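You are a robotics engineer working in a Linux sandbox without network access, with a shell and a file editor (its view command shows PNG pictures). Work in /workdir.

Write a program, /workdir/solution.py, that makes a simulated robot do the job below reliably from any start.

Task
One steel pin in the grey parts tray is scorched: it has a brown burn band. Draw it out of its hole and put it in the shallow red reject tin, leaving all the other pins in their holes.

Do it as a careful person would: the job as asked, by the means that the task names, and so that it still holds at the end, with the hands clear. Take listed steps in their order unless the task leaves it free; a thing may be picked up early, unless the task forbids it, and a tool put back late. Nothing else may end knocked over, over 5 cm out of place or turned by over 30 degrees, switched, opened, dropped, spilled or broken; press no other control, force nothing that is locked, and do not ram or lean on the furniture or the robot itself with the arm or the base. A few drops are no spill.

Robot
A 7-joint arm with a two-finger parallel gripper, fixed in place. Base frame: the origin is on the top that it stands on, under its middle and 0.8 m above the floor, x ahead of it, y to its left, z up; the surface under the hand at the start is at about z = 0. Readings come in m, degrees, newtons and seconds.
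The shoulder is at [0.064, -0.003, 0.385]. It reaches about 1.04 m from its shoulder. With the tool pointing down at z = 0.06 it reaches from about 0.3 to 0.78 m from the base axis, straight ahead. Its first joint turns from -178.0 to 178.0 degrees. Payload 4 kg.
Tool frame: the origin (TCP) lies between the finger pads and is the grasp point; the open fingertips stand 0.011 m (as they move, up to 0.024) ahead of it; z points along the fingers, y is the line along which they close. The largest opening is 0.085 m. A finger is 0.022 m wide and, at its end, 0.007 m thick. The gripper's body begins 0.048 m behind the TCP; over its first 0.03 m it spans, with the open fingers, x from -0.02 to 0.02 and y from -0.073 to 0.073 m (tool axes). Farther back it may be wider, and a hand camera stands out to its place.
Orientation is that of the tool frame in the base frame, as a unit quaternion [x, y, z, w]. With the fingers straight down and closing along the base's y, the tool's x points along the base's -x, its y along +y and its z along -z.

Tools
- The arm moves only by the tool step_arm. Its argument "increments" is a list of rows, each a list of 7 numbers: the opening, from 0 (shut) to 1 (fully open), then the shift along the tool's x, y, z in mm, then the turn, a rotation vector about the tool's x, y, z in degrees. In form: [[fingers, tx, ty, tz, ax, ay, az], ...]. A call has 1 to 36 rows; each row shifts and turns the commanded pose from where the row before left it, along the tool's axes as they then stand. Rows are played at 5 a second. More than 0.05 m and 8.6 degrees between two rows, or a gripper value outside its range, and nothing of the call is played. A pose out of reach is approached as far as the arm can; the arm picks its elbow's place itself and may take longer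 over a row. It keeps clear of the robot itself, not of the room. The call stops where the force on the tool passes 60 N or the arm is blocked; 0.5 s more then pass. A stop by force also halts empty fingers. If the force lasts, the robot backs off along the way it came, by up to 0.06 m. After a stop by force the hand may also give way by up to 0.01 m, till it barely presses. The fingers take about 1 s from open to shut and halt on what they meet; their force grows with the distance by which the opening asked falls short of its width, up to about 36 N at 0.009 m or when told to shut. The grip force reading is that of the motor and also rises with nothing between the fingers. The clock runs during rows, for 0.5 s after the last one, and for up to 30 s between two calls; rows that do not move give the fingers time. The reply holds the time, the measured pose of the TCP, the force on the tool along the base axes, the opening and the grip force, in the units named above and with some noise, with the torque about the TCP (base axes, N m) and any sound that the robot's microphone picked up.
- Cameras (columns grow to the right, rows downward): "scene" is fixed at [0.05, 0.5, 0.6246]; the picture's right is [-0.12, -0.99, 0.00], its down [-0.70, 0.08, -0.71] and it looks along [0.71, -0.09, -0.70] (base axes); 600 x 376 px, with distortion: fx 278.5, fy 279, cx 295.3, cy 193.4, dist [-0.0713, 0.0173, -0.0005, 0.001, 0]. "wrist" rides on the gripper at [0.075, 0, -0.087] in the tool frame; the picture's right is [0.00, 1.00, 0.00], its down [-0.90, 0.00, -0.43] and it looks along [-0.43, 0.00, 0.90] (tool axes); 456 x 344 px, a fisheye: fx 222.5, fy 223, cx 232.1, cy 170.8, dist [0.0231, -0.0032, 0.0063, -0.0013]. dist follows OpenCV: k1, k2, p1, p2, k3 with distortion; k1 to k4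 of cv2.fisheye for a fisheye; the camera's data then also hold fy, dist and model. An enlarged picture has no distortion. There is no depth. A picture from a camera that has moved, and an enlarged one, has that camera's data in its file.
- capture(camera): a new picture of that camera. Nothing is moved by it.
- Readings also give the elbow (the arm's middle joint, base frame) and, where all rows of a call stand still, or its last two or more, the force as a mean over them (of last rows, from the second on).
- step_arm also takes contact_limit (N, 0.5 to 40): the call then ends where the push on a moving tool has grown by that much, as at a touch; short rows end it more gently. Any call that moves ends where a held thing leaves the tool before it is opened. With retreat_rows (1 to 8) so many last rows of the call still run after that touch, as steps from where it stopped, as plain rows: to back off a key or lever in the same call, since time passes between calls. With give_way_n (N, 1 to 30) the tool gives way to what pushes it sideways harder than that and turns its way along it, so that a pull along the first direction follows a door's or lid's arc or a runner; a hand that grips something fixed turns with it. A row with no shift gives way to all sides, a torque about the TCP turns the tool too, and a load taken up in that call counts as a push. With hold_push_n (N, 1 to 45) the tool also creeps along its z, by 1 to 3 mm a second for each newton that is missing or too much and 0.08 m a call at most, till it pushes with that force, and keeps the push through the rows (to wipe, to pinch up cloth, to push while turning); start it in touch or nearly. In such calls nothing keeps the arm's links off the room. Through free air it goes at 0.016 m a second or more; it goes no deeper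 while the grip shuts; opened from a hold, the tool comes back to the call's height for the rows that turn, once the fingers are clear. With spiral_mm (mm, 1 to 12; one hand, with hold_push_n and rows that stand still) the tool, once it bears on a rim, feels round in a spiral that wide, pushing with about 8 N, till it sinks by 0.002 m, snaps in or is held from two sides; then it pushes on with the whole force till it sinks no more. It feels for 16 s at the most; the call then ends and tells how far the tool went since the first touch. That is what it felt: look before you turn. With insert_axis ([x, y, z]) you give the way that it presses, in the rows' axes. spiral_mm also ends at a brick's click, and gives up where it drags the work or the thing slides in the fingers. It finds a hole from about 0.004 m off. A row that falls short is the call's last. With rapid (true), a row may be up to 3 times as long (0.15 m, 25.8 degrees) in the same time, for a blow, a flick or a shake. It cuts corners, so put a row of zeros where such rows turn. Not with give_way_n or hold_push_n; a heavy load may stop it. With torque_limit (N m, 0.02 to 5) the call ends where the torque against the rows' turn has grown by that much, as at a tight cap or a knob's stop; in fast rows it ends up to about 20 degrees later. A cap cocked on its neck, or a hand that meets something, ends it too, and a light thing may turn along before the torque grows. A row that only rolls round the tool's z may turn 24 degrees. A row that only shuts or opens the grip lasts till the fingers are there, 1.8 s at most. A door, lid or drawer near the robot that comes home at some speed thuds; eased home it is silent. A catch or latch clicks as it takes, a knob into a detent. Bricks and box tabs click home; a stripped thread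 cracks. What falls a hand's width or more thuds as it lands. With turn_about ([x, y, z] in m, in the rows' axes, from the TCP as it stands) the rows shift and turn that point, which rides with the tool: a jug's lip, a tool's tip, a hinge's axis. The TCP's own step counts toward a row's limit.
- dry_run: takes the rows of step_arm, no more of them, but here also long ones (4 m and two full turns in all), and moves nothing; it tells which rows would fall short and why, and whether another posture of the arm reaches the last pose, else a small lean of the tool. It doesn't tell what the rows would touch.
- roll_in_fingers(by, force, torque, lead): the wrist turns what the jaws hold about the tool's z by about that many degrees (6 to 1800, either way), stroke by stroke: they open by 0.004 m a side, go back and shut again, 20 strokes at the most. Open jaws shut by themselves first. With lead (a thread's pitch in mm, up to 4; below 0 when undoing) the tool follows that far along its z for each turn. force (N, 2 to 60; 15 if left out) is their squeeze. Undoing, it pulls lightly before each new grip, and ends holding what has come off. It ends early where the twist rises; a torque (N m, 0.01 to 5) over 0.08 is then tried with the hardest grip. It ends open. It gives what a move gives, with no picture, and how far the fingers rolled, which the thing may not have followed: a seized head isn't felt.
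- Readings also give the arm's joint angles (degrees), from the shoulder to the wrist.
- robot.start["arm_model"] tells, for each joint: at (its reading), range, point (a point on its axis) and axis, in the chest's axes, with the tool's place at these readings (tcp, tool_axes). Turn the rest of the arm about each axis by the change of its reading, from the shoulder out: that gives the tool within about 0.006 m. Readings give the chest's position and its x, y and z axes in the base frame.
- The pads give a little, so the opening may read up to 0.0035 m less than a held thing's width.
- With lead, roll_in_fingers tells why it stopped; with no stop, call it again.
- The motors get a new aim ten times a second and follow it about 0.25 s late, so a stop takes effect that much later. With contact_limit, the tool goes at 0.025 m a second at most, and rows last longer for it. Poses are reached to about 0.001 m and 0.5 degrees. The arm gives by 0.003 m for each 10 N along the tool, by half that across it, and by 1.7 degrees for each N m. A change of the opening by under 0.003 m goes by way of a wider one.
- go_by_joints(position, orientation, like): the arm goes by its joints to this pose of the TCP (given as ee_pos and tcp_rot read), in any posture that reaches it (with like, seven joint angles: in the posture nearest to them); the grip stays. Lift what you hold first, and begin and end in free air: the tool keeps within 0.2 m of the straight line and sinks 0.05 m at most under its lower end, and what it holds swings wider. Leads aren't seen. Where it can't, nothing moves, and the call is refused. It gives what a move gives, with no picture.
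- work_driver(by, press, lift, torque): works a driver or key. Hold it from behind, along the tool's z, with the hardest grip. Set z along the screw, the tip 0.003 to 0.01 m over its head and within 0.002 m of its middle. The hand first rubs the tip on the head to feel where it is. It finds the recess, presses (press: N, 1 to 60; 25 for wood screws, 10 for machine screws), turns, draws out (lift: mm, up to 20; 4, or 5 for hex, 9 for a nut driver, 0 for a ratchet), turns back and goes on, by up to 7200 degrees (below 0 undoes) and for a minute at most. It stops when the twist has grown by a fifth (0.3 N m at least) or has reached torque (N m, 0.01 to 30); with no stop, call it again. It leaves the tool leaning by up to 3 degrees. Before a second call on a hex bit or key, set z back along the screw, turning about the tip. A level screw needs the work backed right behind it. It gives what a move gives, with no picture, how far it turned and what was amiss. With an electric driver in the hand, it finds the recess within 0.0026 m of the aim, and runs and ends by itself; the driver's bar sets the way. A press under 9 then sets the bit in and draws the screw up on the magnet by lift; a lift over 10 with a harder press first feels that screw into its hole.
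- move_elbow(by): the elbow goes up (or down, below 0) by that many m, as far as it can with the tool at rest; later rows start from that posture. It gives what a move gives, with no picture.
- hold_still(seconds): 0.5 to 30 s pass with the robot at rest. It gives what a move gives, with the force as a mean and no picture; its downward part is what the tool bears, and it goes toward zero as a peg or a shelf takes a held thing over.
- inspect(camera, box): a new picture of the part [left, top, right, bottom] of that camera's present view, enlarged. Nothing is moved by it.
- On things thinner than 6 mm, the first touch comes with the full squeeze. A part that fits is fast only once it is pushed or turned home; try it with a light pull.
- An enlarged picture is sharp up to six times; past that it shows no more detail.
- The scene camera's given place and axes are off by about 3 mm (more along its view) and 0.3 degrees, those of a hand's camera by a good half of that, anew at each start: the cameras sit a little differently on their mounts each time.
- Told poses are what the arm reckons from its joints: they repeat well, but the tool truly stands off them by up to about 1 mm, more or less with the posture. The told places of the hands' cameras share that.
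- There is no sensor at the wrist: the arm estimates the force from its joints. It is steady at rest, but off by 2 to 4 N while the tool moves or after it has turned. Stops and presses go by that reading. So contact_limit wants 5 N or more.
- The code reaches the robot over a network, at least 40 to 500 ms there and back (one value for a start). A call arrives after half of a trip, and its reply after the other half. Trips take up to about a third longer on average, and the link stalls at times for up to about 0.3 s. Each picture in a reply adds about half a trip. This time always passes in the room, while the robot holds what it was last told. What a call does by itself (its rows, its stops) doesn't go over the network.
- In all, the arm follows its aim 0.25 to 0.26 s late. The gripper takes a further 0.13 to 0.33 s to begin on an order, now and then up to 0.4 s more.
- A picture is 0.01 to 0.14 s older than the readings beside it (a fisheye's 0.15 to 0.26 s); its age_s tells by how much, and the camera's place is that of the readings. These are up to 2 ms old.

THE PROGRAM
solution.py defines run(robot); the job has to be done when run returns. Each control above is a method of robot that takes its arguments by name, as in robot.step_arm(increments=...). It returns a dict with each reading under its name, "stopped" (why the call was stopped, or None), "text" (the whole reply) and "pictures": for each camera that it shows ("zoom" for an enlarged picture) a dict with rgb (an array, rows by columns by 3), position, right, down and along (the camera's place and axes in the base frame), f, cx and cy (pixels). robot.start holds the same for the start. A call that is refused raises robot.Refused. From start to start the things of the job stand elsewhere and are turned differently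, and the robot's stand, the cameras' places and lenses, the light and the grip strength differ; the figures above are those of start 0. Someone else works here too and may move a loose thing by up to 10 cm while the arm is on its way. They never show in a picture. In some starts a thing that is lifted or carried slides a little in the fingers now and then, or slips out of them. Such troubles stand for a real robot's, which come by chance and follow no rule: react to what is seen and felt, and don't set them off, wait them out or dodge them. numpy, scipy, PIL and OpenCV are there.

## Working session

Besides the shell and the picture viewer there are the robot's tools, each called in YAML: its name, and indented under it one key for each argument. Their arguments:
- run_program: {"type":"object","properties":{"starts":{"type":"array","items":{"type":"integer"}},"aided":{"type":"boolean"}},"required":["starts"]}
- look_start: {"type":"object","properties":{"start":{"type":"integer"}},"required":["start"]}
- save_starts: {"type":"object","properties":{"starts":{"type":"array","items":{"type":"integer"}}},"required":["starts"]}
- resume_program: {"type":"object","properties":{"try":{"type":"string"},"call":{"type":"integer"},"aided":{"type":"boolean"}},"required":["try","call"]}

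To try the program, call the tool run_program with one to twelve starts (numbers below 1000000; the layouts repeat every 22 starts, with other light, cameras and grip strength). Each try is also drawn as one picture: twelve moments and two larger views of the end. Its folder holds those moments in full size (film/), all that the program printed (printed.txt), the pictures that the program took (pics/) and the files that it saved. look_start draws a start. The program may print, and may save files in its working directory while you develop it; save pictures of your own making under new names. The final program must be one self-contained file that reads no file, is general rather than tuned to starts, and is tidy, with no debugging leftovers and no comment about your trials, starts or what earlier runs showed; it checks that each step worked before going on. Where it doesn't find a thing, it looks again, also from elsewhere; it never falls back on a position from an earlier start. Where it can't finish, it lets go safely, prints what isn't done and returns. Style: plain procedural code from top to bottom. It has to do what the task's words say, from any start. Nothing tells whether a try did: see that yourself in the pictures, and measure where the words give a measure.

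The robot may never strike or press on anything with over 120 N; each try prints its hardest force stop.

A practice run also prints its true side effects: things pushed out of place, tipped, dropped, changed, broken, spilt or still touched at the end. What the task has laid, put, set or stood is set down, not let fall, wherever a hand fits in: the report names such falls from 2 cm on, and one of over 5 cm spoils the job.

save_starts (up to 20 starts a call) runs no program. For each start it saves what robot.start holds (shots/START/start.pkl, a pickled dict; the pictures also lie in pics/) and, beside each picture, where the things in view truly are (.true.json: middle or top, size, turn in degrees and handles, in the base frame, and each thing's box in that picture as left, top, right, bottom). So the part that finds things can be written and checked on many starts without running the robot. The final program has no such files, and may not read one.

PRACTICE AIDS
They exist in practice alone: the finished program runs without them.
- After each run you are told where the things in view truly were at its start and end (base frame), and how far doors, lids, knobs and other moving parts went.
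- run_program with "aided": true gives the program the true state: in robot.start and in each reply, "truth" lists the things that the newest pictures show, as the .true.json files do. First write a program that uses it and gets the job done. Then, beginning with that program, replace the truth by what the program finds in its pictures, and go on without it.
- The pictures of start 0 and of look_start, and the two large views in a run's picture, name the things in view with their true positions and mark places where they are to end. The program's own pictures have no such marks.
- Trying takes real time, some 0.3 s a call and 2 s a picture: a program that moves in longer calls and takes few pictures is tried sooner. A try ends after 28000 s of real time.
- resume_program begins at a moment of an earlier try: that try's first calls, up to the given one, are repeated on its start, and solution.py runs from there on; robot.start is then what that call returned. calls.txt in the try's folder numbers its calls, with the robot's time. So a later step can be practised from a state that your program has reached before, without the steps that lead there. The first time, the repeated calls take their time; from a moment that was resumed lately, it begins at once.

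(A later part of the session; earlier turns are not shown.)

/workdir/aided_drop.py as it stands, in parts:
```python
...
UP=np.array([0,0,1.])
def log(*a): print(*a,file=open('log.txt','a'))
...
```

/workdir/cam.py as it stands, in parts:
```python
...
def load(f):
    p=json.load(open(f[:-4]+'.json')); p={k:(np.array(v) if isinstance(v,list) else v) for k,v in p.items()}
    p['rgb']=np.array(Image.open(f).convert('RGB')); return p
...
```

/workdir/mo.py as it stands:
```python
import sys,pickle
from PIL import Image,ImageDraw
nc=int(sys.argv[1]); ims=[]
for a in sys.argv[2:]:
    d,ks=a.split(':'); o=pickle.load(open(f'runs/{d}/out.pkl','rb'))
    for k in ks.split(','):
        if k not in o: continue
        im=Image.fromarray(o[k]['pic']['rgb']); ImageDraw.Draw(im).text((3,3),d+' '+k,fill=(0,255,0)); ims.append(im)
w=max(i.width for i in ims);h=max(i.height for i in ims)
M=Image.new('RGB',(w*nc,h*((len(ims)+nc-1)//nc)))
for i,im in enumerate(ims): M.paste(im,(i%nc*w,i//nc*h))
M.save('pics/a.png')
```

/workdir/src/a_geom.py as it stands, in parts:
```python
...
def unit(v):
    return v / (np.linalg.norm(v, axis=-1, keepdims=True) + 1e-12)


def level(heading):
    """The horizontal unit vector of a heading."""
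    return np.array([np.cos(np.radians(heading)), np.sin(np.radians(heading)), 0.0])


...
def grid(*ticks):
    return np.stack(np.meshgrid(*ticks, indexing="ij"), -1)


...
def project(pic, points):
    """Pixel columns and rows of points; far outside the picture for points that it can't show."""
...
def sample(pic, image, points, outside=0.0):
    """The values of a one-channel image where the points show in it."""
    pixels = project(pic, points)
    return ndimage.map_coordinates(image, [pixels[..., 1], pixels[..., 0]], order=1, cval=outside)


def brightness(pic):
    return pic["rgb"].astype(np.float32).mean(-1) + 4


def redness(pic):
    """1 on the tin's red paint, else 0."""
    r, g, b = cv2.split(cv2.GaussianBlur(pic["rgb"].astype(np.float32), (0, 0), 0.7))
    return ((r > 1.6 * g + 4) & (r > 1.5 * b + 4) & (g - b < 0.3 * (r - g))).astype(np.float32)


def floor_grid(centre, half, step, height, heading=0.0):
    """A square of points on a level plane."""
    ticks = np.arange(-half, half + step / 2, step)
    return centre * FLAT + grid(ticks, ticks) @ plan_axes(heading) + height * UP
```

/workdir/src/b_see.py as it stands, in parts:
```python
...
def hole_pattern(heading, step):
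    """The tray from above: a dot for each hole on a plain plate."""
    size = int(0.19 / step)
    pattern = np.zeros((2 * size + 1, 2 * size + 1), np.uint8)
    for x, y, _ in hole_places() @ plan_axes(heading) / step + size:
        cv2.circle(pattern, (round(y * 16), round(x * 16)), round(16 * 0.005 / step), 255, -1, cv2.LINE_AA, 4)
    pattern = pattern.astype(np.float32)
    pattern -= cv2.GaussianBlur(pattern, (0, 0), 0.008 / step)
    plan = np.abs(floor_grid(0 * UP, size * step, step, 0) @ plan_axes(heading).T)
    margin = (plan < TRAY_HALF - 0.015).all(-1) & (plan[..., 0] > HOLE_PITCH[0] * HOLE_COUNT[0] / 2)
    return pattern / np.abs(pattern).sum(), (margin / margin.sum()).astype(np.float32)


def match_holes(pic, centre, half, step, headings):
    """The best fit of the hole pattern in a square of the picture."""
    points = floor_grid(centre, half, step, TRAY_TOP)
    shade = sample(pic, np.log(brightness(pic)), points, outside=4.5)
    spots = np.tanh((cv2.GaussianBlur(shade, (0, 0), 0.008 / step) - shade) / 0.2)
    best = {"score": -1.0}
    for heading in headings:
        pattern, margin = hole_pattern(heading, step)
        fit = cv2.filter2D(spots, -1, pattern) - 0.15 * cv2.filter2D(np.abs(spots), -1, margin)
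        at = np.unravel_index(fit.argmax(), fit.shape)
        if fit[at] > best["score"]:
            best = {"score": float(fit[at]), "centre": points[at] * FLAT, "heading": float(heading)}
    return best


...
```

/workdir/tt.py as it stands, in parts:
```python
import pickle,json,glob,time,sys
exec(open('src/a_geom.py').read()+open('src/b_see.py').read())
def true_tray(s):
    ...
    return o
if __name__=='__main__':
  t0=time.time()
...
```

```bash
cd /workdir; python - <<'E'
s=open('src/b_see.py').read()
s=s.replace('''    margin = (plan < TRAY_HALF - 0.015).all(-1) & (plan[..., 0] > HOLE_PITCH[0] * HOLE_COUNT[0] / 2)
    return pattern / np.abs(pattern).sum(), (margin / margin.sum()).astype(np.float32)''','''    beyond = (plan - HOLE_PITCH * HOLE_COUNT / 2).max(-1)
    field, margin = beyond < 0, (beyond > 0) & (beyond < 0.03)
    return pattern / np.abs(pattern).sum(), np.float32(field / field.sum() - 0.5 * margin / margin.sum())''')
s=s.replace('"""The tray from above: a dot for each hole on a plain plate."""','"""Two kernels for the tray from above: a dot for each hole, and a busy field in a plain margin."""')
s=s.replace("size = int(0.19 / step)","size = int(0.23 / step)")
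s=s.replace('''        pattern, margin = hole_pattern(heading, step)
        fit = cv2.filter2D(spots, -1, pattern) - 0.15 * cv2.filter2D(np.abs(spots), -1, margin)''','''        dots, busy = hole_pattern(heading, step)
        fit = cv2.filter2D(spots, -1, dots) + 0.8 * cv2.filter2D(np.abs(spots), -1, busy)''')
open('src/b_see.py','w').write(s)
E
cat > src/c_pin.py <<'E'
# ---------------------------------------------------------------- seeing the scorched pin

def add_colour_maps(pic):
    """Store the maps that tell brown from steel and black in the picture."""
    r, g, b = cv2.split(cv2.GaussianBlur(pic["rgb"].astype(np.float32), (0, 0), 0.7) + 10)
    warm, yellow = np.log(r / g), np.log(g / b)
    pic["brown"] = np.clip(np.minimum(warm, 1.2 * yellow), -0.1, 0.5)
    pic["light"] = brightness(pic)
    return pic


def pin_score(pic, band, axis):
    """How much the picture looks like the scorched pin, for arrays of band places and axes: 0 to 1."""
    band, axis = np.broadcast_arrays(band, axis)
    side = unit(np.cross(axis, band - pic["position"]))
    front = np.cross(axis, side)

    def patch(name, start, end, count, radius, angles):
        along = np.linspace(start, end, count)[:, None, None]
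        turn = np.radians(angles)[:, None]
        b, a, s, f = (v[..., None, None, :] for v in (band, axis, side, front))
        return sample(pic, pic[name], b + along * a + radius * (np.sin(turn) * s + np.cos(turn) * f), np.nan)

    def mean(*where):
        return patch(*where).mean((-1, -2))

    def grade(contrast, full):
        return np.tanh(np.maximum(contrast, 0) / full)

    across = [-55, -25, 0, 25, 55]
    shank = (-0.015, -PIN_SHOULDER - 0.0008, 4, SHANK_RADIUS, across)
    cone = (PIN_SHOULDER + 0.0015, PIN_NECK - 0.0015, 2, 0.0043, across)
    burn = (-PIN_SHOULDER + 0.0008, PIN_SHOULDER - 0.0008, 5)
    brown = mean("brown", *burn, SHANK_RADIUS, across)
    steel = np.maximum(mean("brown", *shank), mean("brown", *cone))
    beside_band = mean("brown", *burn, SHANK_RADIUS + 0.0015, [-90, 90])
    black = mean("light", PIN_NECK + 0.001, PIN_END - 0.001, 8, TIP_RADIUS, [-40, 0, 40])
    shine = np.minimum(mean("light", *shank), mean("light", *cone))
    beside_tip = mean("light", PIN_NECK + 0.003, PIN_END, 5, TIP_RADIUS + 0.0012, [-90, 90])
    return np.nan_to_num(grade(brown - steel, 0.18) * (0.7 + 0.3 * grade(brown - beside_band, 0.2))
                         * grade(np.log(shine / black) - 0.3, 1.2) * grade(np.log(beside_tip / black), 1.0))


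def refine_pin(pics, band, axis, free):
    """Climb to the best score nearby; `free` maps random shifts to those that the pictures can tell apart."""
    rng = np.random.default_rng(0)
    for spread in np.geomspace(0.0015, 0.0002, 8):
        shifts, turns = rng.normal(0, spread, (2, 200, 3))
        shifts[0] = turns[0] = 0
        bands, axes = band + shifts @ free, unit(axis + turns / 0.015)
        scores = np.prod([pin_score(pic, bands, axes) for pic in pics], 0) ** (1 / len(pics))
        band, axis = bands[scores.argmax()], axes[scores.argmax()]
    return {"band": band, "axis": axis, "score": float(scores.max())}


def see_pin(pic, centre, half, height):
    """The best match of the scorched pin in a square, taking its band to be at the given height."""
    step = 0.001
    points = floor_grid(centre, half, step, height)
    brown = sample(pic, pic["brown"], points, outside=0.1)
    blob = cv2.GaussianBlur(brown, (0, 0), 0.003 / step) - cv2.GaussianBlur(brown, (0, 0), 0.008 / step)
    peaks = blob == ndimage.maximum_filter(blob, 7)
    bands = points[peaks][np.argsort(-blob[peaks])[:30]]
    axes = np.array([np.cos(tilt) * UP + np.sin(tilt) * level(heading) for tilt in np.radians(np.arange(0, 101, 10))
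                     for heading in np.linspace(0, 360, 1 + int(60 * np.sin(tilt)), endpoint=False)])
    scores = pin_score(pic, bands[:, None], axes)
    fits = [refine_pin([pic], bands[i], axes[scores[i].argmax()], np.diag(FLAT))
            for i in np.argsort(-scores.max(1))[:4]]
    return max(fits, key=lambda fit: fit["score"])


def crossing(origins, targets):
    """The point nearest to the lines through each origin and its target."""
    across = [np.eye(3) - np.outer(d, d) for d in unit(np.array(targets) - origins)]
    return np.linalg.solve(sum(across), sum(a @ o for a, o in zip(across, origins)))


def triangulate_pin(pics, fits):
    """The pin's pose in space from its matches in pictures taken from different places."""
    origins = [pic["position"] for pic in pics]
    band = crossing(origins, [fit["band"] for fit in fits])
    tip = crossing(origins, [fit["band"] + 0.02 * fit["axis"] for fit in fits])
    return refine_pin(pics, band, unit(tip - band), np.eye(3))


E
cat > tp.py <<'E'
import pickle,json,glob,time,sys
exec(''.join(open(f).read() for f in sorted(glob.glob('src/[abc]_*.py'))))
t0=time.time()
for f in sorted(glob.glob('runs/00[568]_*/out.pkl')):
    o=pickle.load(open(f,'rb')); l=[]; F={}
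    for k,v in o.items():
        if k in('at','lift','back','tin','tin2','down','losts') or k.startswith(('held','lost')): continue
        T=[t for t in v['truth'] if t['name']=='scorched pin']
        if not T: continue
        P=np.array(T[0]['centre']); p=add_colour_maps(v['pic'])
        z=SEATED_BAND if P[2]>0.04 else 0.015
        r=see_pin(p,P,0.25,z); F[k]=(p,r,P,T[0]['tilt'])
        e=np.linalg.norm(np.cross(unit(r['band']-p['position']),P-p['position']))
        # best score with the true pin blanked
        uv=project(p,P[None])[0]; q=dict(p); q['brown']=p['brown'].copy(); rad=int(0.013*p['f']/np.linalg.norm(P-p['position'])*1.3)
        cv2.circle(q['brown'],(int(uv[0]),int(uv[1])),rad,float(np.median(p['brown'])),-1)
        l.append(f"{k} {r['score']*100:.0f}/{see_pin(q,P,0.25,z)['score']*100:.0f}{'!' if e>0.007 else ''}")
    for a,b in[('overz','near')]+[(f'farz{i}',f'midz{i}') for i in range(4)]:
        if a in F and b in F:
            r=triangulate_pin([F[a][0],F[b][0]],[F[a][1],F[b][1]]); h=1 if F[a][2][1]>0 else -89
            e=r['band']-0.003*r['axis']-F[a][2]
            l.append(f"[{r['score']*100:.0f} {e@level(h)*1e3:.1f} {e@level(h+90)*1e3:.1f} {e[2]*1e3:.1f} t{np.degrees(np.arccos(r['axis'][2])):.0f}/{F[a][3]}]")
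    print(f[7:-8],' '.join(l))
print(time.time()-t0)
E
python tp.py
```

```text
5_start14 over 5/3 overz 17/7 near 36/5 pre 47/2 end 18/3 endz 34/2 [34 3.3 1.1 1.5 t1/0]
5_start19 over 8/3 overz 18/7 near 40/8 pre 52/5 end 36/7 endz 35/1 [36 -1.7 2.0 1.8 t1/0]
5_start20 over 9/3 overz 19/5 near 36/8 pre 47/6 end 17/4 endz 29/2 [25 -2.4 1.6 0.7 t10/0]
5_start3 over 12/8 overz 18/8 near 34/11 pre 47/4 end 33/2 endz 30/2 [38 2.3 0.9 -2.7 t2/0]
5_start5 over 5/3 overz 16/4 near 35/3 pre 46/4 end 15/2 endz 23/2 [35 3.8 -0.2 -3.2 t0/0]
5_start7 over 7/4 overz 18/6 near 35/3 pre 46/7 end 24/5 endz 45/7 [31 -0.5 0.5 1.3 t1/0]
6_start13 over 7/4 overz 19/8 near 35/4 pre 46/10 [38 0.6 -0.6 -3.2 t1/0]
6_start15 over 10/10! overz 20/10! near 37/9 pre 53/9 end 23/8 endz 45/18 [33 -3.8 -0.5 -1.0 t3/0]
6_start16 over 9/5! overz 19/5 near 38/7 pre 50/4 end 18/2 endz 28/5 [38 3.8 -2.9 -3.2 t1/0]
6_start20 over 10/5 overz 14/9 near 37/8 pre 47/3 end 20/1 endz 41/5 [36 1.1 0.9 0.6 t1/0]
6_start21 extra 5/3 over 9/5 overz 16/6 near 35/8 pre 48/4 end 24/2 endz 41/11 [35 0.8 -0.9 -2.6 t1/0]
6_start6 over 9/4 overz 18/7 near 38/4 pre 52/8 end 11/2 endz 37/4 [36 -0.4 -1.5 0.6 t1/0]
8_start1 over 12/5 overz 21/8 near 37/9 pre 53/11 far0 18/4 farz0 48/3 mid0 28/10 midz0 42/2 pre0 42/3 [39 0.2 -0.9 -0.5 t0/0] [48 -0.2 -0.7 1.3 t92/90]
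8_start10 over 10/6 overz 15/3 near 39/8 pre 49/10 far0 12/2 farz0 31/8 mid0 6/6! midz0 16/3 pre0 52/9 far1 2/2! farz1 28/1 mid1 3/3! midz1 13/1 pre1 62/5 [35 1.3 0.8 -0.8 t1/0] [0 0.4 -0.2 -10.1 t2/0] [0 -6.3 -1.0 8.8 t22/0]
8_start12 over 8/5! overz 15/6 near 51/9 pre 52/9 far0 8/3 farz0 44/1 mid0 16/6! midz0 42/1 pre0 31/2 [33 1.1 -1.1 -2.2 t3/0] [33 -2.8 -2.6 6.0 t95/90]
8_start17 over 5/2 overz 11/5 near 38/7 pre 49/4 far0 19/4 farz0 32/4 mid0 14/10 midz0 19/4 pre0 54/4 far1 3/0 farz1 34/1! mid1 1/1! midz1 20/4! pre1 51/1 [37 -0.2 1.5 -1.1 t1/0] [28 1.2 1.9 -2.9 t4/0] [0 4.0 4.2 1.8 t87/90]
8_start18 over 5/3! overz 14/6 near 39/11 pre 55/8 far0 2/2 farz0 28/4! mid0 8/3 midz0 17/3! pre0 41/2 far1 5/5! farz1 39/0 mid1 5/5! midz1 37/3 pre1 32/0 far2 11/11! farz2 30/0 mid2 3/3! midz2 21/5! pre2 39/1 far3 7/3! farz3 31/1 mid3 5/5! midz3 28/4 pre3 12/4 [33 -1.3 -1.4 1.7 t1/0] [0 3.3 3.6 2.9 t77/90] [41 2.4 -0.2 -3.7 t91/90] [21 -2.8 -0.4 7.5 t100/90] [34 0.0 -0.2 -1.0 t93/90]
8_start2 over 7/5 overz 17/5 near 39/7 pre 49/11 far0 3/4! farz0 6/4! mid0 3/3! midz0 0/0! pre0 43/7 [31 -0.7 -1.3 2.0 t1/0] [0 10.2 -12.9 -81.8 t15/90]
8_start4 over 17/5 overz 16/9 near 39/10 pre 48/9 far0 15/5 farz0 41/4 mid0 14/6 midz0 34/2 pre0 37/2 [34 0.1 -0.2 -0.4 t0/0] [40 0.3 -0.2 -1.9 t48/47]
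8_start9 over 11/5 overz 29/8 near 38/7 pre 49/6 far0 16/7 farz0 30/5 mid0 17/7 midz0 21/12 pre0 53/8 far1 14/3! farz1 52/0 mid1 26/0 midz1 50/6 pre1 19/0 [37 1.0 -1.7 -0.6 t1/0] [0 0.4 -2.1 -9.7 t0/0] [52 -0.2 -2.0 3.8 t91/90]
97.77402448654175
```

```bash
cd /workdir; cat > vp.py <<'E'
import pickle,json,glob,time,sys
from PIL import Image
exec(''.join(open(f).read() for f in sorted(glob.glob('src/[abc]_*.py'))))
def draw(p,r,text,size=300):
    uv=project(p,r['band'][None])[0]; w=0.04*p['f']/np.linalg.norm(r['band']-p['position']); k=size/2/w
    M=np.array([[k,0,size/2-k*uv[0]],[0,k,size/2-k*uv[1]]])
    im=cv2.warpAffine(p['rgb'],M,(size,size),flags=cv2.INTER_CUBIC)
    br=cv2.warpAffine(np.uint8(np.clip((p['brown']+0.1)/0.6,0,1)*255),M,(size,size))[...,None].repeat(3,2)
    s=unit(np.cross(r['axis'],r['band']-p['position']))
    pr=[(PIN_FOOT,.006),(-.0065,.006),(-.0065,-.006),(-.0065,.006),(.0065,.006),(.0115,.0025),(.0295,.0025)]
    pts=np.array([r['band']+t*r['axis']+q*s for t,q in pr]+[r['band']+t*r['axis']-q*s for t,q in pr[::-1]])
    cv2.polylines(im,[np.int32((project(p,pts)-uv)*k+size/2)],True,(0,255,0),1)
    cv2.putText(im,text,(3,14),0,0.45,(0,255,255),1)
    return np.vstack([im,br])
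if __name__=='__main__':
  ims=[]
  for a in sys.argv[1:]:
    d,k=a.split(':'); v=pickle.load(open(f'runs/{d}/out.pkl','rb'))[k]
    P=np.array([t for t in v['truth'] if t['name']=='scorched pin'][0]['centre']); p=add_colour_maps(v['pic'])
    r=see_pin(p,P,0.25,SEATED_BAND if P[2]>0.04 else 0.015)
    ims.append(draw(p,r,f"{a} {r['score']:.2f}"))
  Image.fromarray(np.hstack(ims)).save('pics/a.png')
E
python vp.py 008_start17:overz 006_start15:overz 008_start10:midz0 008_start10:midz1 008_start18:midz0 008_start17:midz1
```

```text
(no output)
```

View /workdir/pics/a.png

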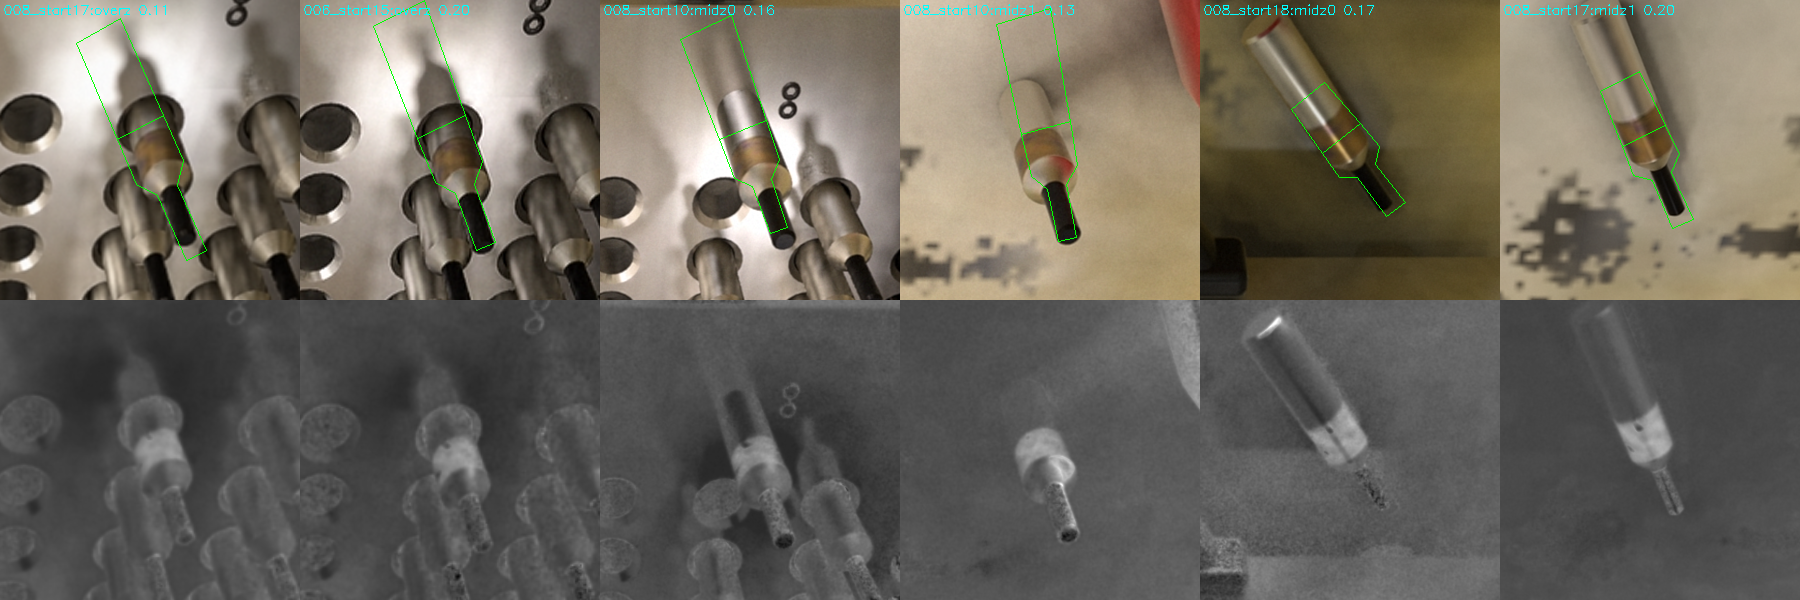

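```bash
cd /workdir; cat > src/c_pin.py <<'E'
# ---------------------------------------------------------------- seeing the scorched pin

def add_colour_maps(pic):
    """Store how brown and how black each pixel is in the picture."""
    rgb = cv2.GaussianBlur(pic["rgb"].astype(np.float32), (0, 0), 0.7)
    r, g, b = cv2.split(rgb + 20)
    pic["brown"] = np.clip(np.minimum(np.log(r / g), 1.2 * np.log(g / b)), -0.1, 0.5)
    pic["black"] = 1 / (1 + (rgb.max(-1) / 40) ** 2)
    return pic


def correlate(values, mask):
    """The correlation of patches with masks, and the step in value from outside the mask to inside."""
    values, mask = (a - a.mean((-1, -2), keepdims=True) for a in (values, mask))
    both, spread = (values * mask).mean((-1, -2)), mask.var((-1, -2)) + 1e-9
    both = np.nan_to_num(np.maximum(both, 0))
    return np.nan_to_num(both / np.sqrt(spread * values.var((-1, -2)) + 1e-12)), both / spread


def cylinder_match(pic, colour, band, axis, start, end, radius, capped):
    """Correlate a colour map with the outline that a stretch of the pin has in the picture."""
    band, axis = np.broadcast_arrays(band, axis)
    middle, half = band + axis * (start + end) / 2, (end - start) / 2
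    sight = unit(middle - pic["position"])
    side = unit(np.cross(axis, sight))
    lengthwise = np.cross(sight, side)
    spread, facing = ((axis * v).sum(-1)[..., None, None] for v in (lengthwise, -sight))
    s, w = np.meshgrid(np.linspace(-1, 1, 16) * (radius + 0.0025), np.linspace(-1, 1, 24) * (half + radius + 0.001))
    points = (middle[..., None, None, :] + s[..., None] * side[..., None, None, :]
              + w[..., None] * lengthwise[..., None, None, :])
    bulge = facing * np.sqrt(np.maximum(radius ** 2 - s ** 2, 0))
    low, high = -half * spread - bulge, half * spread + (np.abs(bulge) if capped else -bulge)
    inside = np.minimum(np.minimum(w - low, high - w), radius - np.abs(s))
    return correlate(sample(pic, pic[colour], points, np.nan), np.clip(0.5 + inside / 0.0012, 0, 1))


def band_score(pic, band, axis):
    match, step = cylinder_match(pic, "brown", band, axis, -PIN_SHOULDER, PIN_SHOULDER, SHANK_RADIUS, False)
    return match * np.tanh(step / 0.1)


def tip_score(pic, band, axis):
    match, step = cylinder_match(pic, "black", band, axis, PIN_NECK, PIN_END, TIP_RADIUS, True)
    return match * np.tanh(step / 0.2)


def pin_score(pic, band, axis):
    """How much the picture looks like the scorched pin, for arrays of band places and axes: 0 to 1."""
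    return band_score(pic, band, axis) * np.sqrt(tip_score(pic, band, axis))


def refine_pin(pics, band, axis):
    """Climb to the best score nearby, in longer steps along the line of sight if there is only one."""
    rng = np.random.default_rng(0)
    sight = unit(band - pics[0]["position"])
    stretch = np.eye(3) + (8 if len(pics) == 1 else 1) * np.outer(sight, sight)
    for spread in np.geomspace(0.0015, 0.00015, 12):
        shifts, turns = rng.normal(0, spread, (2, 80, 3))
        shifts[0] = turns[0] = 0
        bands, axes = band + shifts @ stretch, unit(axis + turns / 0.012)
        bands[:, 2] = np.clip(bands[:, 2], 0.002, 0.1)
        scores = np.prod([pin_score(pic, bands, axes) for pic in pics], 0) ** (1 / len(pics))
        band, axis = bands[scores.argmax()], axes[scores.argmax()]
    return {"band": band, "axis": axis, "score": float(scores.max())}


def see_pins(pic, centre, half, height):
    """Matches of the scorched pin, the best first, in a square at about the band's height."""
    step = 0.001
    points = floor_grid(centre, half, step, height)
    brown = sample(pic, pic["brown"], points, outside=float(np.median(pic["brown"])))
    blob = cv2.GaussianBlur(brown, (0, 0), 0.0035 / step) - cv2.GaussianBlur(brown, (0, 0), 0.009 / step)
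    peaks = blob == ndimage.maximum_filter(blob, 9)
    bands = points[peaks][np.argsort(-blob[peaks])[:20]]
    axes = np.array([np.cos(tilt) * UP + np.sin(tilt) * level(heading) for tilt in np.radians([0, 20, 40, 65, 90])
                     for heading in np.linspace(0, 360, 1 + int(44 * np.sin(tilt)), endpoint=False)])
    scores = np.array([pin_score(pic, band, axes) for band in bands])
    fits = [refine_pin([pic], bands[i], axes[scores[i].argmax()]) for i in np.argsort(-scores.max(1))[:3]]
    return sorted(fits, key=lambda fit: -fit["score"])


def crossing(origins, targets):
    """The point nearest to the lines through each origin and its target."""
    across = [np.eye(3) - np.outer(d, d) for d in unit(np.array(targets) - origins)]
    return np.linalg.solve(sum(across), sum(a @ o for a, o in zip(across, origins)))


def triangulate_pin(pics, fits):
    """The pin's pose in space from its matches in pictures taken from different places."""
    origins = [pic["position"] for pic in pics]
    band = crossing(origins, [fit["band"] for fit in fits])
    tip = crossing(origins, [fit["band"] + 0.02 * fit["axis"] for fit in fits])
    return refine_pin(pics, band, unit(tip - band))


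E
sed -i 's/see_pin(\([pq]\),P,0.25,z)/see_pins(\1,P,0.25,z)[0]/g' tp.py; sed -i 's/r=see_pin(\(.*\))$/r=see_pins(\1)[0]/' vp.py; python tp.py | sed 's/over/o/g;s/near/n/;s/pre/p/g;s/far/f/g;s/mid/m/g;s/end/e/g'
```

```text
5_start14 o 47/20 oz 60/25 n 64/17 p 65/19 e 26/26! ez 22/22! [60 3.7 1.3 1.2 t1/0]
5_start19 o 55/15 oz 55/19 n 68/16 p 69/16 e 69/38 ez 67/32 [62 -1.3 2.0 1.3 t1/0]
5_start20 o 62/25 oz 54/25 n 62/21 p 63/22 e 68/27 ez 71/23 [58 1.9 1.0 -0.8 t0/0]
5_start3 o 56/18 oz 52/25 n 67/18 p 66/19 e 69/26 ez 68/23 [60 3.1 1.2 -2.8 t1/0]
5_start5 o 48/19 oz 54/16 n 71/19 p 70/18 e 71/27 ez 26/26! [65 4.0 -0.5 -3.1 t1/0]
5_start7 o 56/18 oz 56/19 n 74/11 p 72/16 e 70/30 ez 69/36 [65 0.6 0.8 -0.1 t2/0]
6_start13 o 44/21 oz 55/20 n 68/17 p 70/13 [65 0.3 -0.7 -3.0 t0/0]
6_start15 o 50/21 oz 51/23! n 70/14 p 71/20 e 54/16 ez 64/19 [59 -1.3 0.4 -3.3 t1/0]
6_start16 o 45/17! oz 52/15 n 70/16 p 72/12 e 68/36 ez 71/45 [64 4.2 -3.1 -3.2 t1/0]
6_start20 o 52/22 oz 55/27 n 59/21 p 62/22 e 69/25 ez 79/34 [56 2.2 1.3 -0.1 t3/0]
6_start21 extra 39/16 o 51/16 oz 48/19 n 71/10 p 72/11 e 72/24 ez 71/27 [63 2.2 -0.5 -3.8 t2/0]
6_start6 o 53/19 oz 51/20 n 68/16 p 69/13 e 67/36 ez 70/34 [63 -0.2 -1.5 0.3 t1/0]
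8_start1 o 63/25 oz 54/24 n 65/18 p 71/20 f0 65/18 fz0 63/16 m0 72/18 mz0 68/8 p0 51/13 [64 0.9 -0.7 -1.1 t0/0] [66 1.2 0.4 -2.5 t88/90]
8_start10 o 48/18 oz 54/17 n 71/15 p 73/16 f0 57/17 fz0 66/18 m0 50/18 mz0 56/21 p0 77/16 f1 41/21 fz1 63/2 m1 31/19 mz1 47/11 p1 84/18 [63 1.6 0.6 -1.3 t1/0] [59 1.2 0.1 -0.7 t1/0] [50 2.3 -0.0 -2.0 t0/0]
8_start12 o 49/19 oz 56/16 n 73/17 p 74/14 f0 55/22 fz0 68/12 m0 68/17 mz0 74/7 p0 51/13 [65 2.6 -0.8 -3.4 t0/0] [70 -1.2 -2.1 2.1 t90/90]
8_start17 o 47/20 oz 55/24 n 72/18 p 71/20 f0 59/15 fz0 64/21 m0 56/21 mz0 57/18 p0 75/19 f1 63/18 fz1 58/8 m1 57/19! mz1 60/4 p1 71/9 [63 -0.1 1.5 -1.1 t2/0] [62 -0.9 1.1 -0.8 t0/0] [82 -2.4 1.1 1.3 t91/90]
8_start18 o 44/18 oz 56/17 n 72/17 p 73/26 f0 49/21 fz0 72/19 m0 64/26 mz0 70/17 p0 55/14 f1 58/23 fz1 55/10 m1 53/30 mz1 66/9 p1 67/7 f2 61/41 fz2 56/8 m2 55/37! mz2 53/8 p2 73/5 f3 60/19 fz3 62/8 m3 37/23 mz3 62/15 p3 42/14 [63 -0.7 -1.2 1.1 t1/0] [71 1.1 0.4 -2.5 t90/90] [60 1.0 -0.8 -2.4 t89/90] [61 -1.7 -0.9 2.2 t91/90] [60 -1.2 -0.2 0.0 t88/90]
8_start2 o 48/19 oz 51/23 n 72/18 p 70/12 f0 30/26! fz0 24/30! m0 26/27! mz0 18/14! p0 51/35 [63 0.2 -1.3 0.8 t2/0] [14 -22.6 -25.0 35.8 t116/90]
8_start4 o 52/19 oz 56/17 n 69/17 p 71/12 f0 43/23 fz0 60/18 m0 50/22 mz0 59/16 p0 66/14 [61 0.3 -0.2 -0.4 t0/0] [59 1.8 0.2 -3.6 t45/47]
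8_start9 o 52/20 oz 54/22 n 70/16 p 66/18 f0 58/20 fz0 65/16 m0 56/20 mz0 52/15 p0 70/18 f1 63/15 fz1 81/6 m1 80/15 mz1 85/8 p1 53/4 [64 1.0 -1.7 -0.5 t1/0] [63 1.0 -2.0 -0.0 t2/0] [83 -0.2 -1.6 3.3 t95/90]
172.38614535331726
```

```bash
cd /workdir; python - <<'E'
s=open('src/c_pin.py').read()
s=s.replace('''    pic["brown"] = np.clip(np.minimum(np.log(r / g), 1.2 * np.log(g / b)), -0.1, 0.5)
''','''    brown = np.clip(np.minimum(np.log(r / g), 1.2 * np.log(g / b)), -0.1, 0.5)
    paint = ndimage.binary_dilation(redness(pic))
    pic["brown"] = np.where(paint, np.median(np.append(brown[~paint], 0.1)), brown)
''')
open('src/c_pin.py','w').write(s)
E
cat > src/d_cal.py <<'E'
def see_mount_error(pic, tcp, axes, opening):
    """How far the wrist camera sits from its told place (tool axes), from the outline of the open pads."""
    ticks = np.linspace(-0.009, 0.009, 10)
    edges, outward = [], []
    for y in (-opening / 2, opening / 2):
        edges += [[t, y, OPEN_TIPS] for t in ticks] + [[-FINGER_HALF, y, t] for t in ticks]
        outward += [[0, 0, 1]] * len(ticks) + [[-1, 0, 0]] * len(ticks)
    edges, outward = np.array(edges), np.array(outward)
    shade = np.log(np.minimum(cv2.GaussianBlur(brightness(pic), (0, 0), 0.8), 120))
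    error = np.zeros(3)
    for step in (0.0007, 0.00015):
        errors = error + grid(*[np.arange(-10, 11) * step] * 3).reshape(-1, 3)
        outside, inside = (sample(pic, shade, tcp + (edges + d * outward - errors[:, None]) @ axes.T)
                           for d in (0.0006, -0.0006))
        contrast = np.tanh(outside - inside).mean(1)
        error = errors[contrast.argmax()]
    return error, float(contrast.max())


E
cat > tc.py <<'E'
import pickle,json,glob,time,sys
from PIL import Image
OPEN_TIPS=0.011;FINGER_HALF=0.011
exec(''.join(open(f).read() for f in sorted(glob.glob('src/[abcd]_*.py'))))
def pose(r): return np.array(r['ee_pos'],float), Rotation.from_quat(r['tcp_rot']).as_matrix()
E=[];ims=[]
for f in sorted(glob.glob('runs/00[568]_*/out.pkl')):
    s=int(f.split('start')[1].split('/')[0]); o=pickle.load(open(f,'rb')); d=pickle.load(open(f'shots/{s}/start.pkl','rb'))
    pic=d['pictures']['wrist']; tcp,R=pose(d)
    err,c=see_mount_error(pic,tcp,R,0.085)
    if len(ims)<3:
        im=cv2.resize(pic['rgb'][190:290,110:350],None,fx=3,fy=3,interpolation=cv2.INTER_CUBIC)
        for y in(-.0425,.0425):
            uv=project(pic,tcp+(np.array([[.011,y,-.026],[.011,y,.011],[-.011,y,.011],[-.011,y,-.026]])-err)@R.T)
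            cv2.polylines(im,[np.int32((uv+.5-[110,190])*3)],False,(0,255,0))
        ims.append(im)
    P=np.array([t for t in o['near']['truth'] if t['name']=='scorched pin'][0]['centre']); pics=[];fits=[]
    for k in('overz','near','pre'):
        p=add_colour_maps(o[k]['pic']); p['position']=p['position']+pose(o[k]['r'])[1]@err; pics.append(p); fits.append(see_pins(p,P,0.03,SEATED_BAND)[0])
    r=triangulate_pin(pics,fits); h=1 if P[1]>0 else -89; e=r['band']-0.0025*UP-P; e=np.array([e@level(h),e@level(h+90),e[2]])*1e3
    E.append(e); print(s,(err*1e3).round(1),round(c,2),e.round(1),end=' | ')
    for k in('end','endz'):
        if k in o: print(round(see_pins(add_colour_maps(o[k]['pic']),np.array([t for t in o[k]['truth'] if t['name']=='scorched pin'][0]['centre']),0.2,0.015)[0]['score'],2),end=' ')
    print()
print(np.mean(E,0),np.std(E,0)); Image.fromarray(np.vstack(ims)).save('pics/a.png')
E
python tc.py
```

```text
14 [ 1.2 -1.4  2.2] 0.31 [ 5.8  0.3 -3.1] | 0.34 0.48 
19 [-2.4  1.2  6.4] 0.36 [ 4.1  3.  -3.4] | 0.65 0.63 
20 [-0.1 -1.7  0.6] 0.33 [ 2.1 -0.7 -0.2] | 0.49 0.56 
3 [ 0.2 -0.7 -0.8] 0.32 [ 1.4 -0.2 -0.4] | 0.56 0.57 
5 [-0.6  1.4 -0.4] 0.25 [ 3.7  0.7 -1.2] | 0.63 0.21 
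7 [-1.   0.   1.2] 0.21 [ 3.1  0.6 -1.8] | 0.51 0.54 
13 [-0.8  1.6  1.6] 0.22 [ 0.6  0.3 -1.3] | 
15 [-4.4 -0.2  2.4] 0.38 [ 2.2 -0.2 -1. ] | 0.33 0.53 
16 [ 1.6  3.4 -2.1] 0.29 [ 1.6  0.4 -1.3] | 0.54 0.61 
20 [-0.1 -1.7  0.6] 0.33 [ 2.3 -0.6  0. ] | 0.5 0.71 
21 [-2.1  0.4  1.2] 0.24 [ 3.2 -0.8 -1.8] | 0.59 0.7 
6 [-0.6  1.6  2.9] 0.24 [ 1.   0.1 -1.2] | 0.58 0.64 
1 [-2.1  0.   1. ] 0.31 [ 3.  -0.8  0.2] | 
10 [-1.  -0.8  1.4] 0.28 [ 2.9 -0.4 -0.7] | 
12 [0.  0.4 0.7] 0.32 [ 2.1 -0.6 -2.1] | 
17 [-3.4 -0.8  2.6] 0.32 [ 3.1  0.4 -0.2] | 
18 [-2.1  1.4  2.5] 0.22 [ 2.2  0.1 -0.1] | 
2 [-1.6  0.7  3.1] 0.28 [ 2.1 -0.6 -1.7] | 
4 [-0.7  1.  -4.9] 0.21 [-0.3  1.2  2.9] | 
9 [-1.1  2.4  3.2] 0.3 [ 2.7  0.7 -2.1] | 
[ 2.43716425  0.1494579  -1.02754599] [1.27638909 0.86457434 1.30875621]
```

View /workdir/pics/a.png

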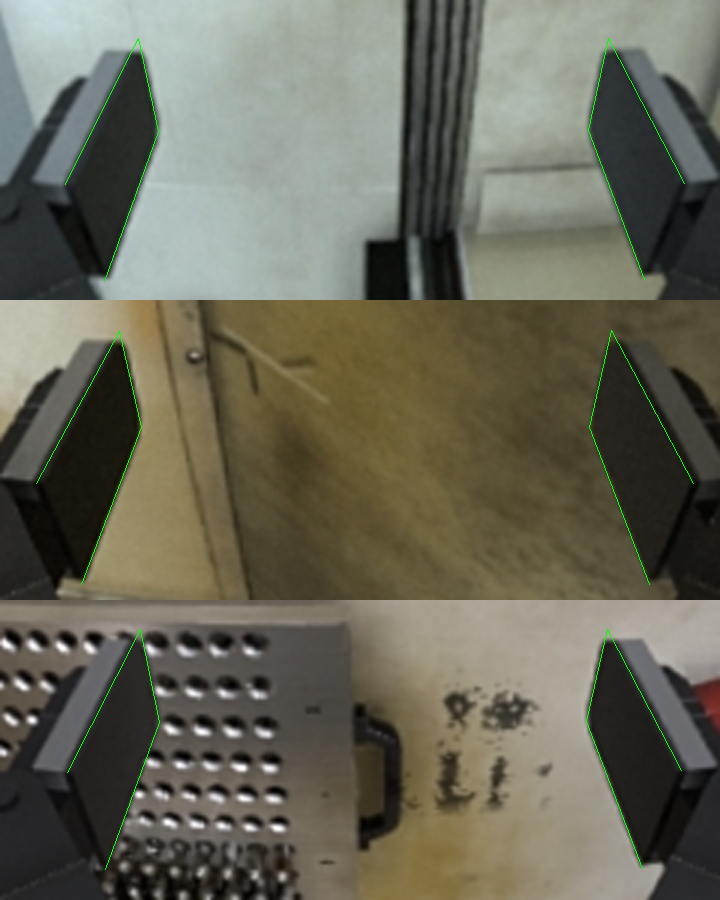

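```bash
cd /workdir; python - <<'E'
s=open('src/d_cal.py').read()
a=s.index("    ticks ="); b=s.index("    shade =")
s=s[:a]+'''    edges, outward = [], []
    for side in (-1, 1):
        y = side * opening / 2
        for t in np.linspace(-0.009, 0.009, 10):
            edges += [[t, y, OPEN_TIPS], [-FINGER_HALF, y, t], [FINGER_HALF, y + side * (0.0035 + t / 3), OPEN_TIPS]]
            outward += [[0, -side, 0], [0, -side, 0], [0.6, 0, 0.8]]
    edges, outward = np.array(edges), np.array(outward)
'''+s[b:]
open('src/d_cal.py','w').write(s)
E
python tc.py | cut -d'|' -f1;  python vp.py 005_start14:end 005_start14:endz 005_start5:endz 006_start15:endz 005_start7:endz; cp pics/a.png pics/b.png; python mo.py 2 005_start5:endz  005_start14:endz; python -c "
from PIL import Image
a=Image.open('pics/a.png').crop((0,200,912,456));b=Image.open('pics/b.png');M=Image.new('RGB',(1500,856));M.paste(b,(0,0));M.paste(a,(0,600));M.save('pics/a.png')"
```

```text
14 [ 1.2 -1.4  2.2] 0.36 [ 5.8  0.3 -3.1] 
19 [-2.6  1.2  6. ] 0.39 [ 7.5  3.2 -7. ] 
20 [ 0.4 -1.8  1. ] 0.4 [ 1.9 -1.  -0.9] 
3 [ 0.2 -0.7 -1. ] 0.38 [ 2.   0.4 -0.7] 
5 [-0.7  1.4 -0.7] 0.28 [ 3.8  0.8 -1. ] 
7 [ 7.   3.8 -7.4] 0.32 [-7.1  4.4 -0.2] 
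13 [1.1 1.8 1.8] 0.35 [-1.2  0.6 -2.2] 
15 [-4.2 -0.2  2.1] 0.43 [ 1.6 -0.3 -0.7] 
16 [ 3.6  3.5 -1.2] 0.33 [ 0.   0.6 -2.9] 
20 [ 0.4 -1.8  1. ] 0.4 [ 2.1 -0.7 -0.7] 
21 [-1.8  0.4  4.6] 0.36 [ 4.  -0.8 -4.3] 
6 [1.  1.6 3.6] 0.34 [-1.9 -0.2 -2.2] 
1 [-2.1  0.   1.2] 0.37 [ 3.  -0.6 -0. ] 
10 [-2.  -0.8  0.4] 0.31 [ 2.9 -0.3  0.8] 
12 [0.8 0.4 1.6] 0.36 [ 1.1 -0.6 -2.9] 
17 [-3.4 -0.8  2.5] 0.44 [ 3.3  0.5 -0.3] 
18 [-0.4  1.6  3.5] 0.31 [ 0.9  0.6 -2.2] 
2 [1.1 0.8 4.1] 0.37 [-0.1 -0.3 -4.1] 
4 [-0.6  1.   3.1] 0.31 [ 1.8  0.7 -3. ] 
9 [-2.   2.1  1.4] 0.36 [3.1 0.4 0.2] 
[ 1.73117277  0.37937116 -1.86579761] [2.9528043  1.27733989 1.85079075]
```

View /workdir/pics/a.png

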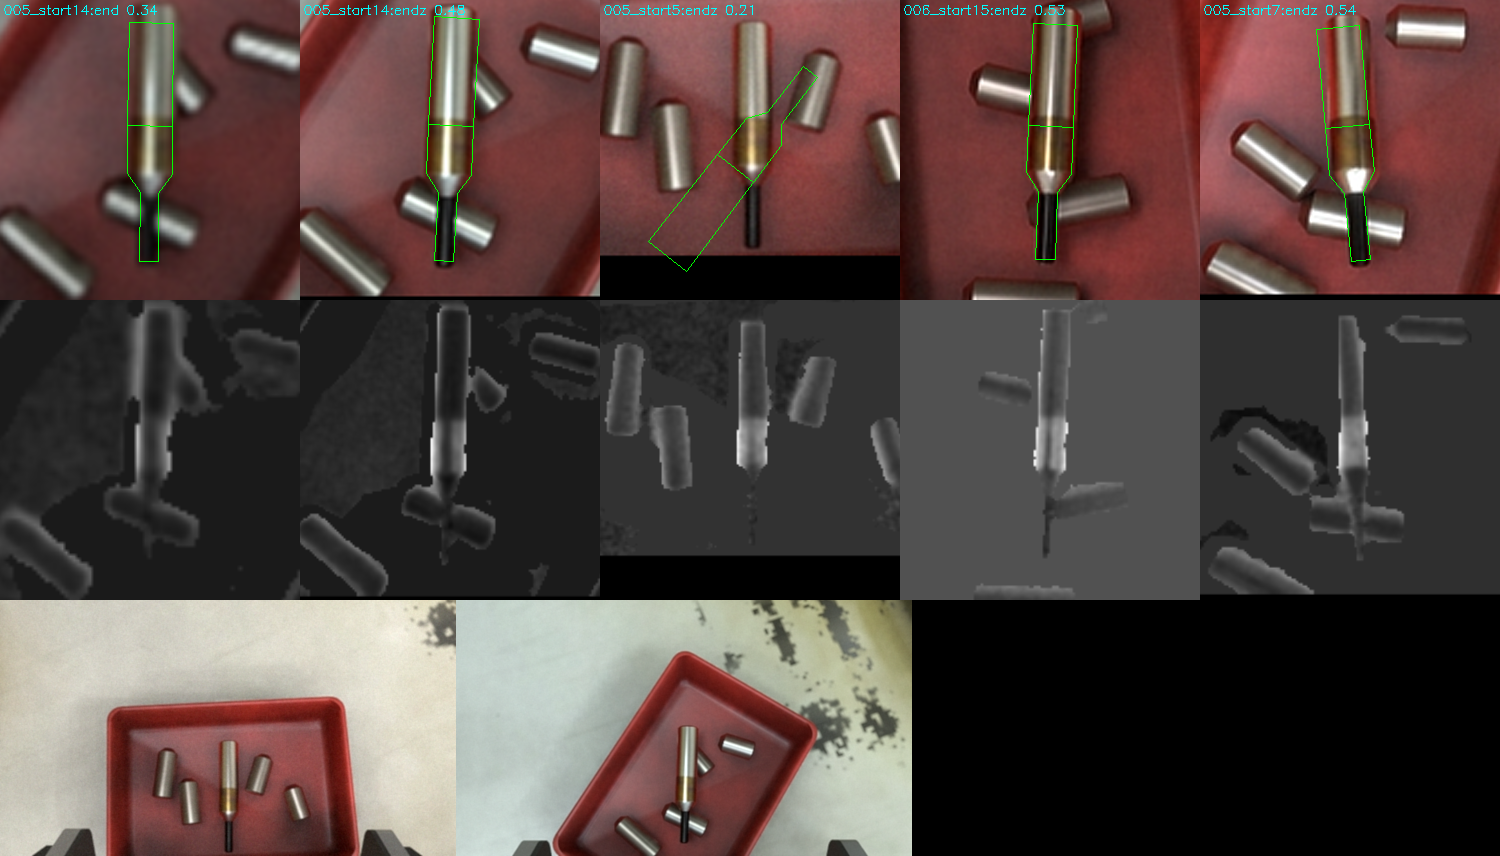

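```bash
cd /workdir; cat > t2.py <<'E'
import pickle,glob,numpy as np
for f in sorted(glob.glob('runs/00[568]_*/out.pkl')):
    o=pickle.load(open(f,'rb'))
    A=np.array([t['centre'] for t in o['pre']['truth'] if t['name']=='steel pin']); l=[]
    for t in o['at']['truth']:
        if t['name']=='steel pin' and t['tilt']>0: l.append((round(np.linalg.norm(A-t['centre'],axis=1).min()*1e3),t['tilt']))
    print(f[13:-8],l,end='; ')
E
python t2.py; cat > t3.py <<'E'
import pickle,glob
from PIL import Image
exec(open('src/a_geom.py').read())
ims=[]
for d,k in(('006_start16','at'),('005_start3','lift'),('005_start3','tin')):
    v=pickle.load(open(f'runs/{d}/out.pkl','rb'))[k]; p=v['pic']; r=v['r']; tcp=np.array(r['ee_pos']);R=Rotation.from_quat(r['tcp_rot']).as_matrix()
    err={'006_start16':[2.5,3.4,-2],'005_start3':[1.5,-.7,-1.5]}[d]; sc=1.3 if k!='tin' else 2.6
    im=cv2.resize(np.uint8(255*(p['rgb']/255)**0.6),None,fx=sc,fy=sc); w=r['opening']/2
    for s in(-1,1):
        P=np.array([[.011,s*(w+y),z] for y,z in((0,-.014),(0,.0235),(.007,.0235),(.007,.016),(.013,.016),(.016,.01),(.022,-.01),(.035,-.025))])-np.array(err)/1e3
        cv2.polylines(im,[np.int32((project(p,tcp+P@R.T)+.5)*sc)],False,(0,255,0))
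    ims.append(im[-592:,:592] if k!='tin' else im[-592:,310:902])
Image.fromarray(np.hstack(ims)[100:]).save('pics/a.png')
E
python t3.py
```

```text
t14 [(1, 1)]; t19 []; t20 []; t3 []; t5 []; t7 [(1, 2)]; t13 [(1, 2)]; t15 [(0, 1)]; t16 [(0, 1)]; t20 [(1, 2)]; t21 [(0, 1)]; t6 [(0, 1)]; t1 [(1, 1)]; t10 [(1, 3)]; t12 [(1, 1)]; t17 [(0, 1)]; t18 [(0, 1)]; t2 [(1, 2)]; t4 []; t9 []; 
```

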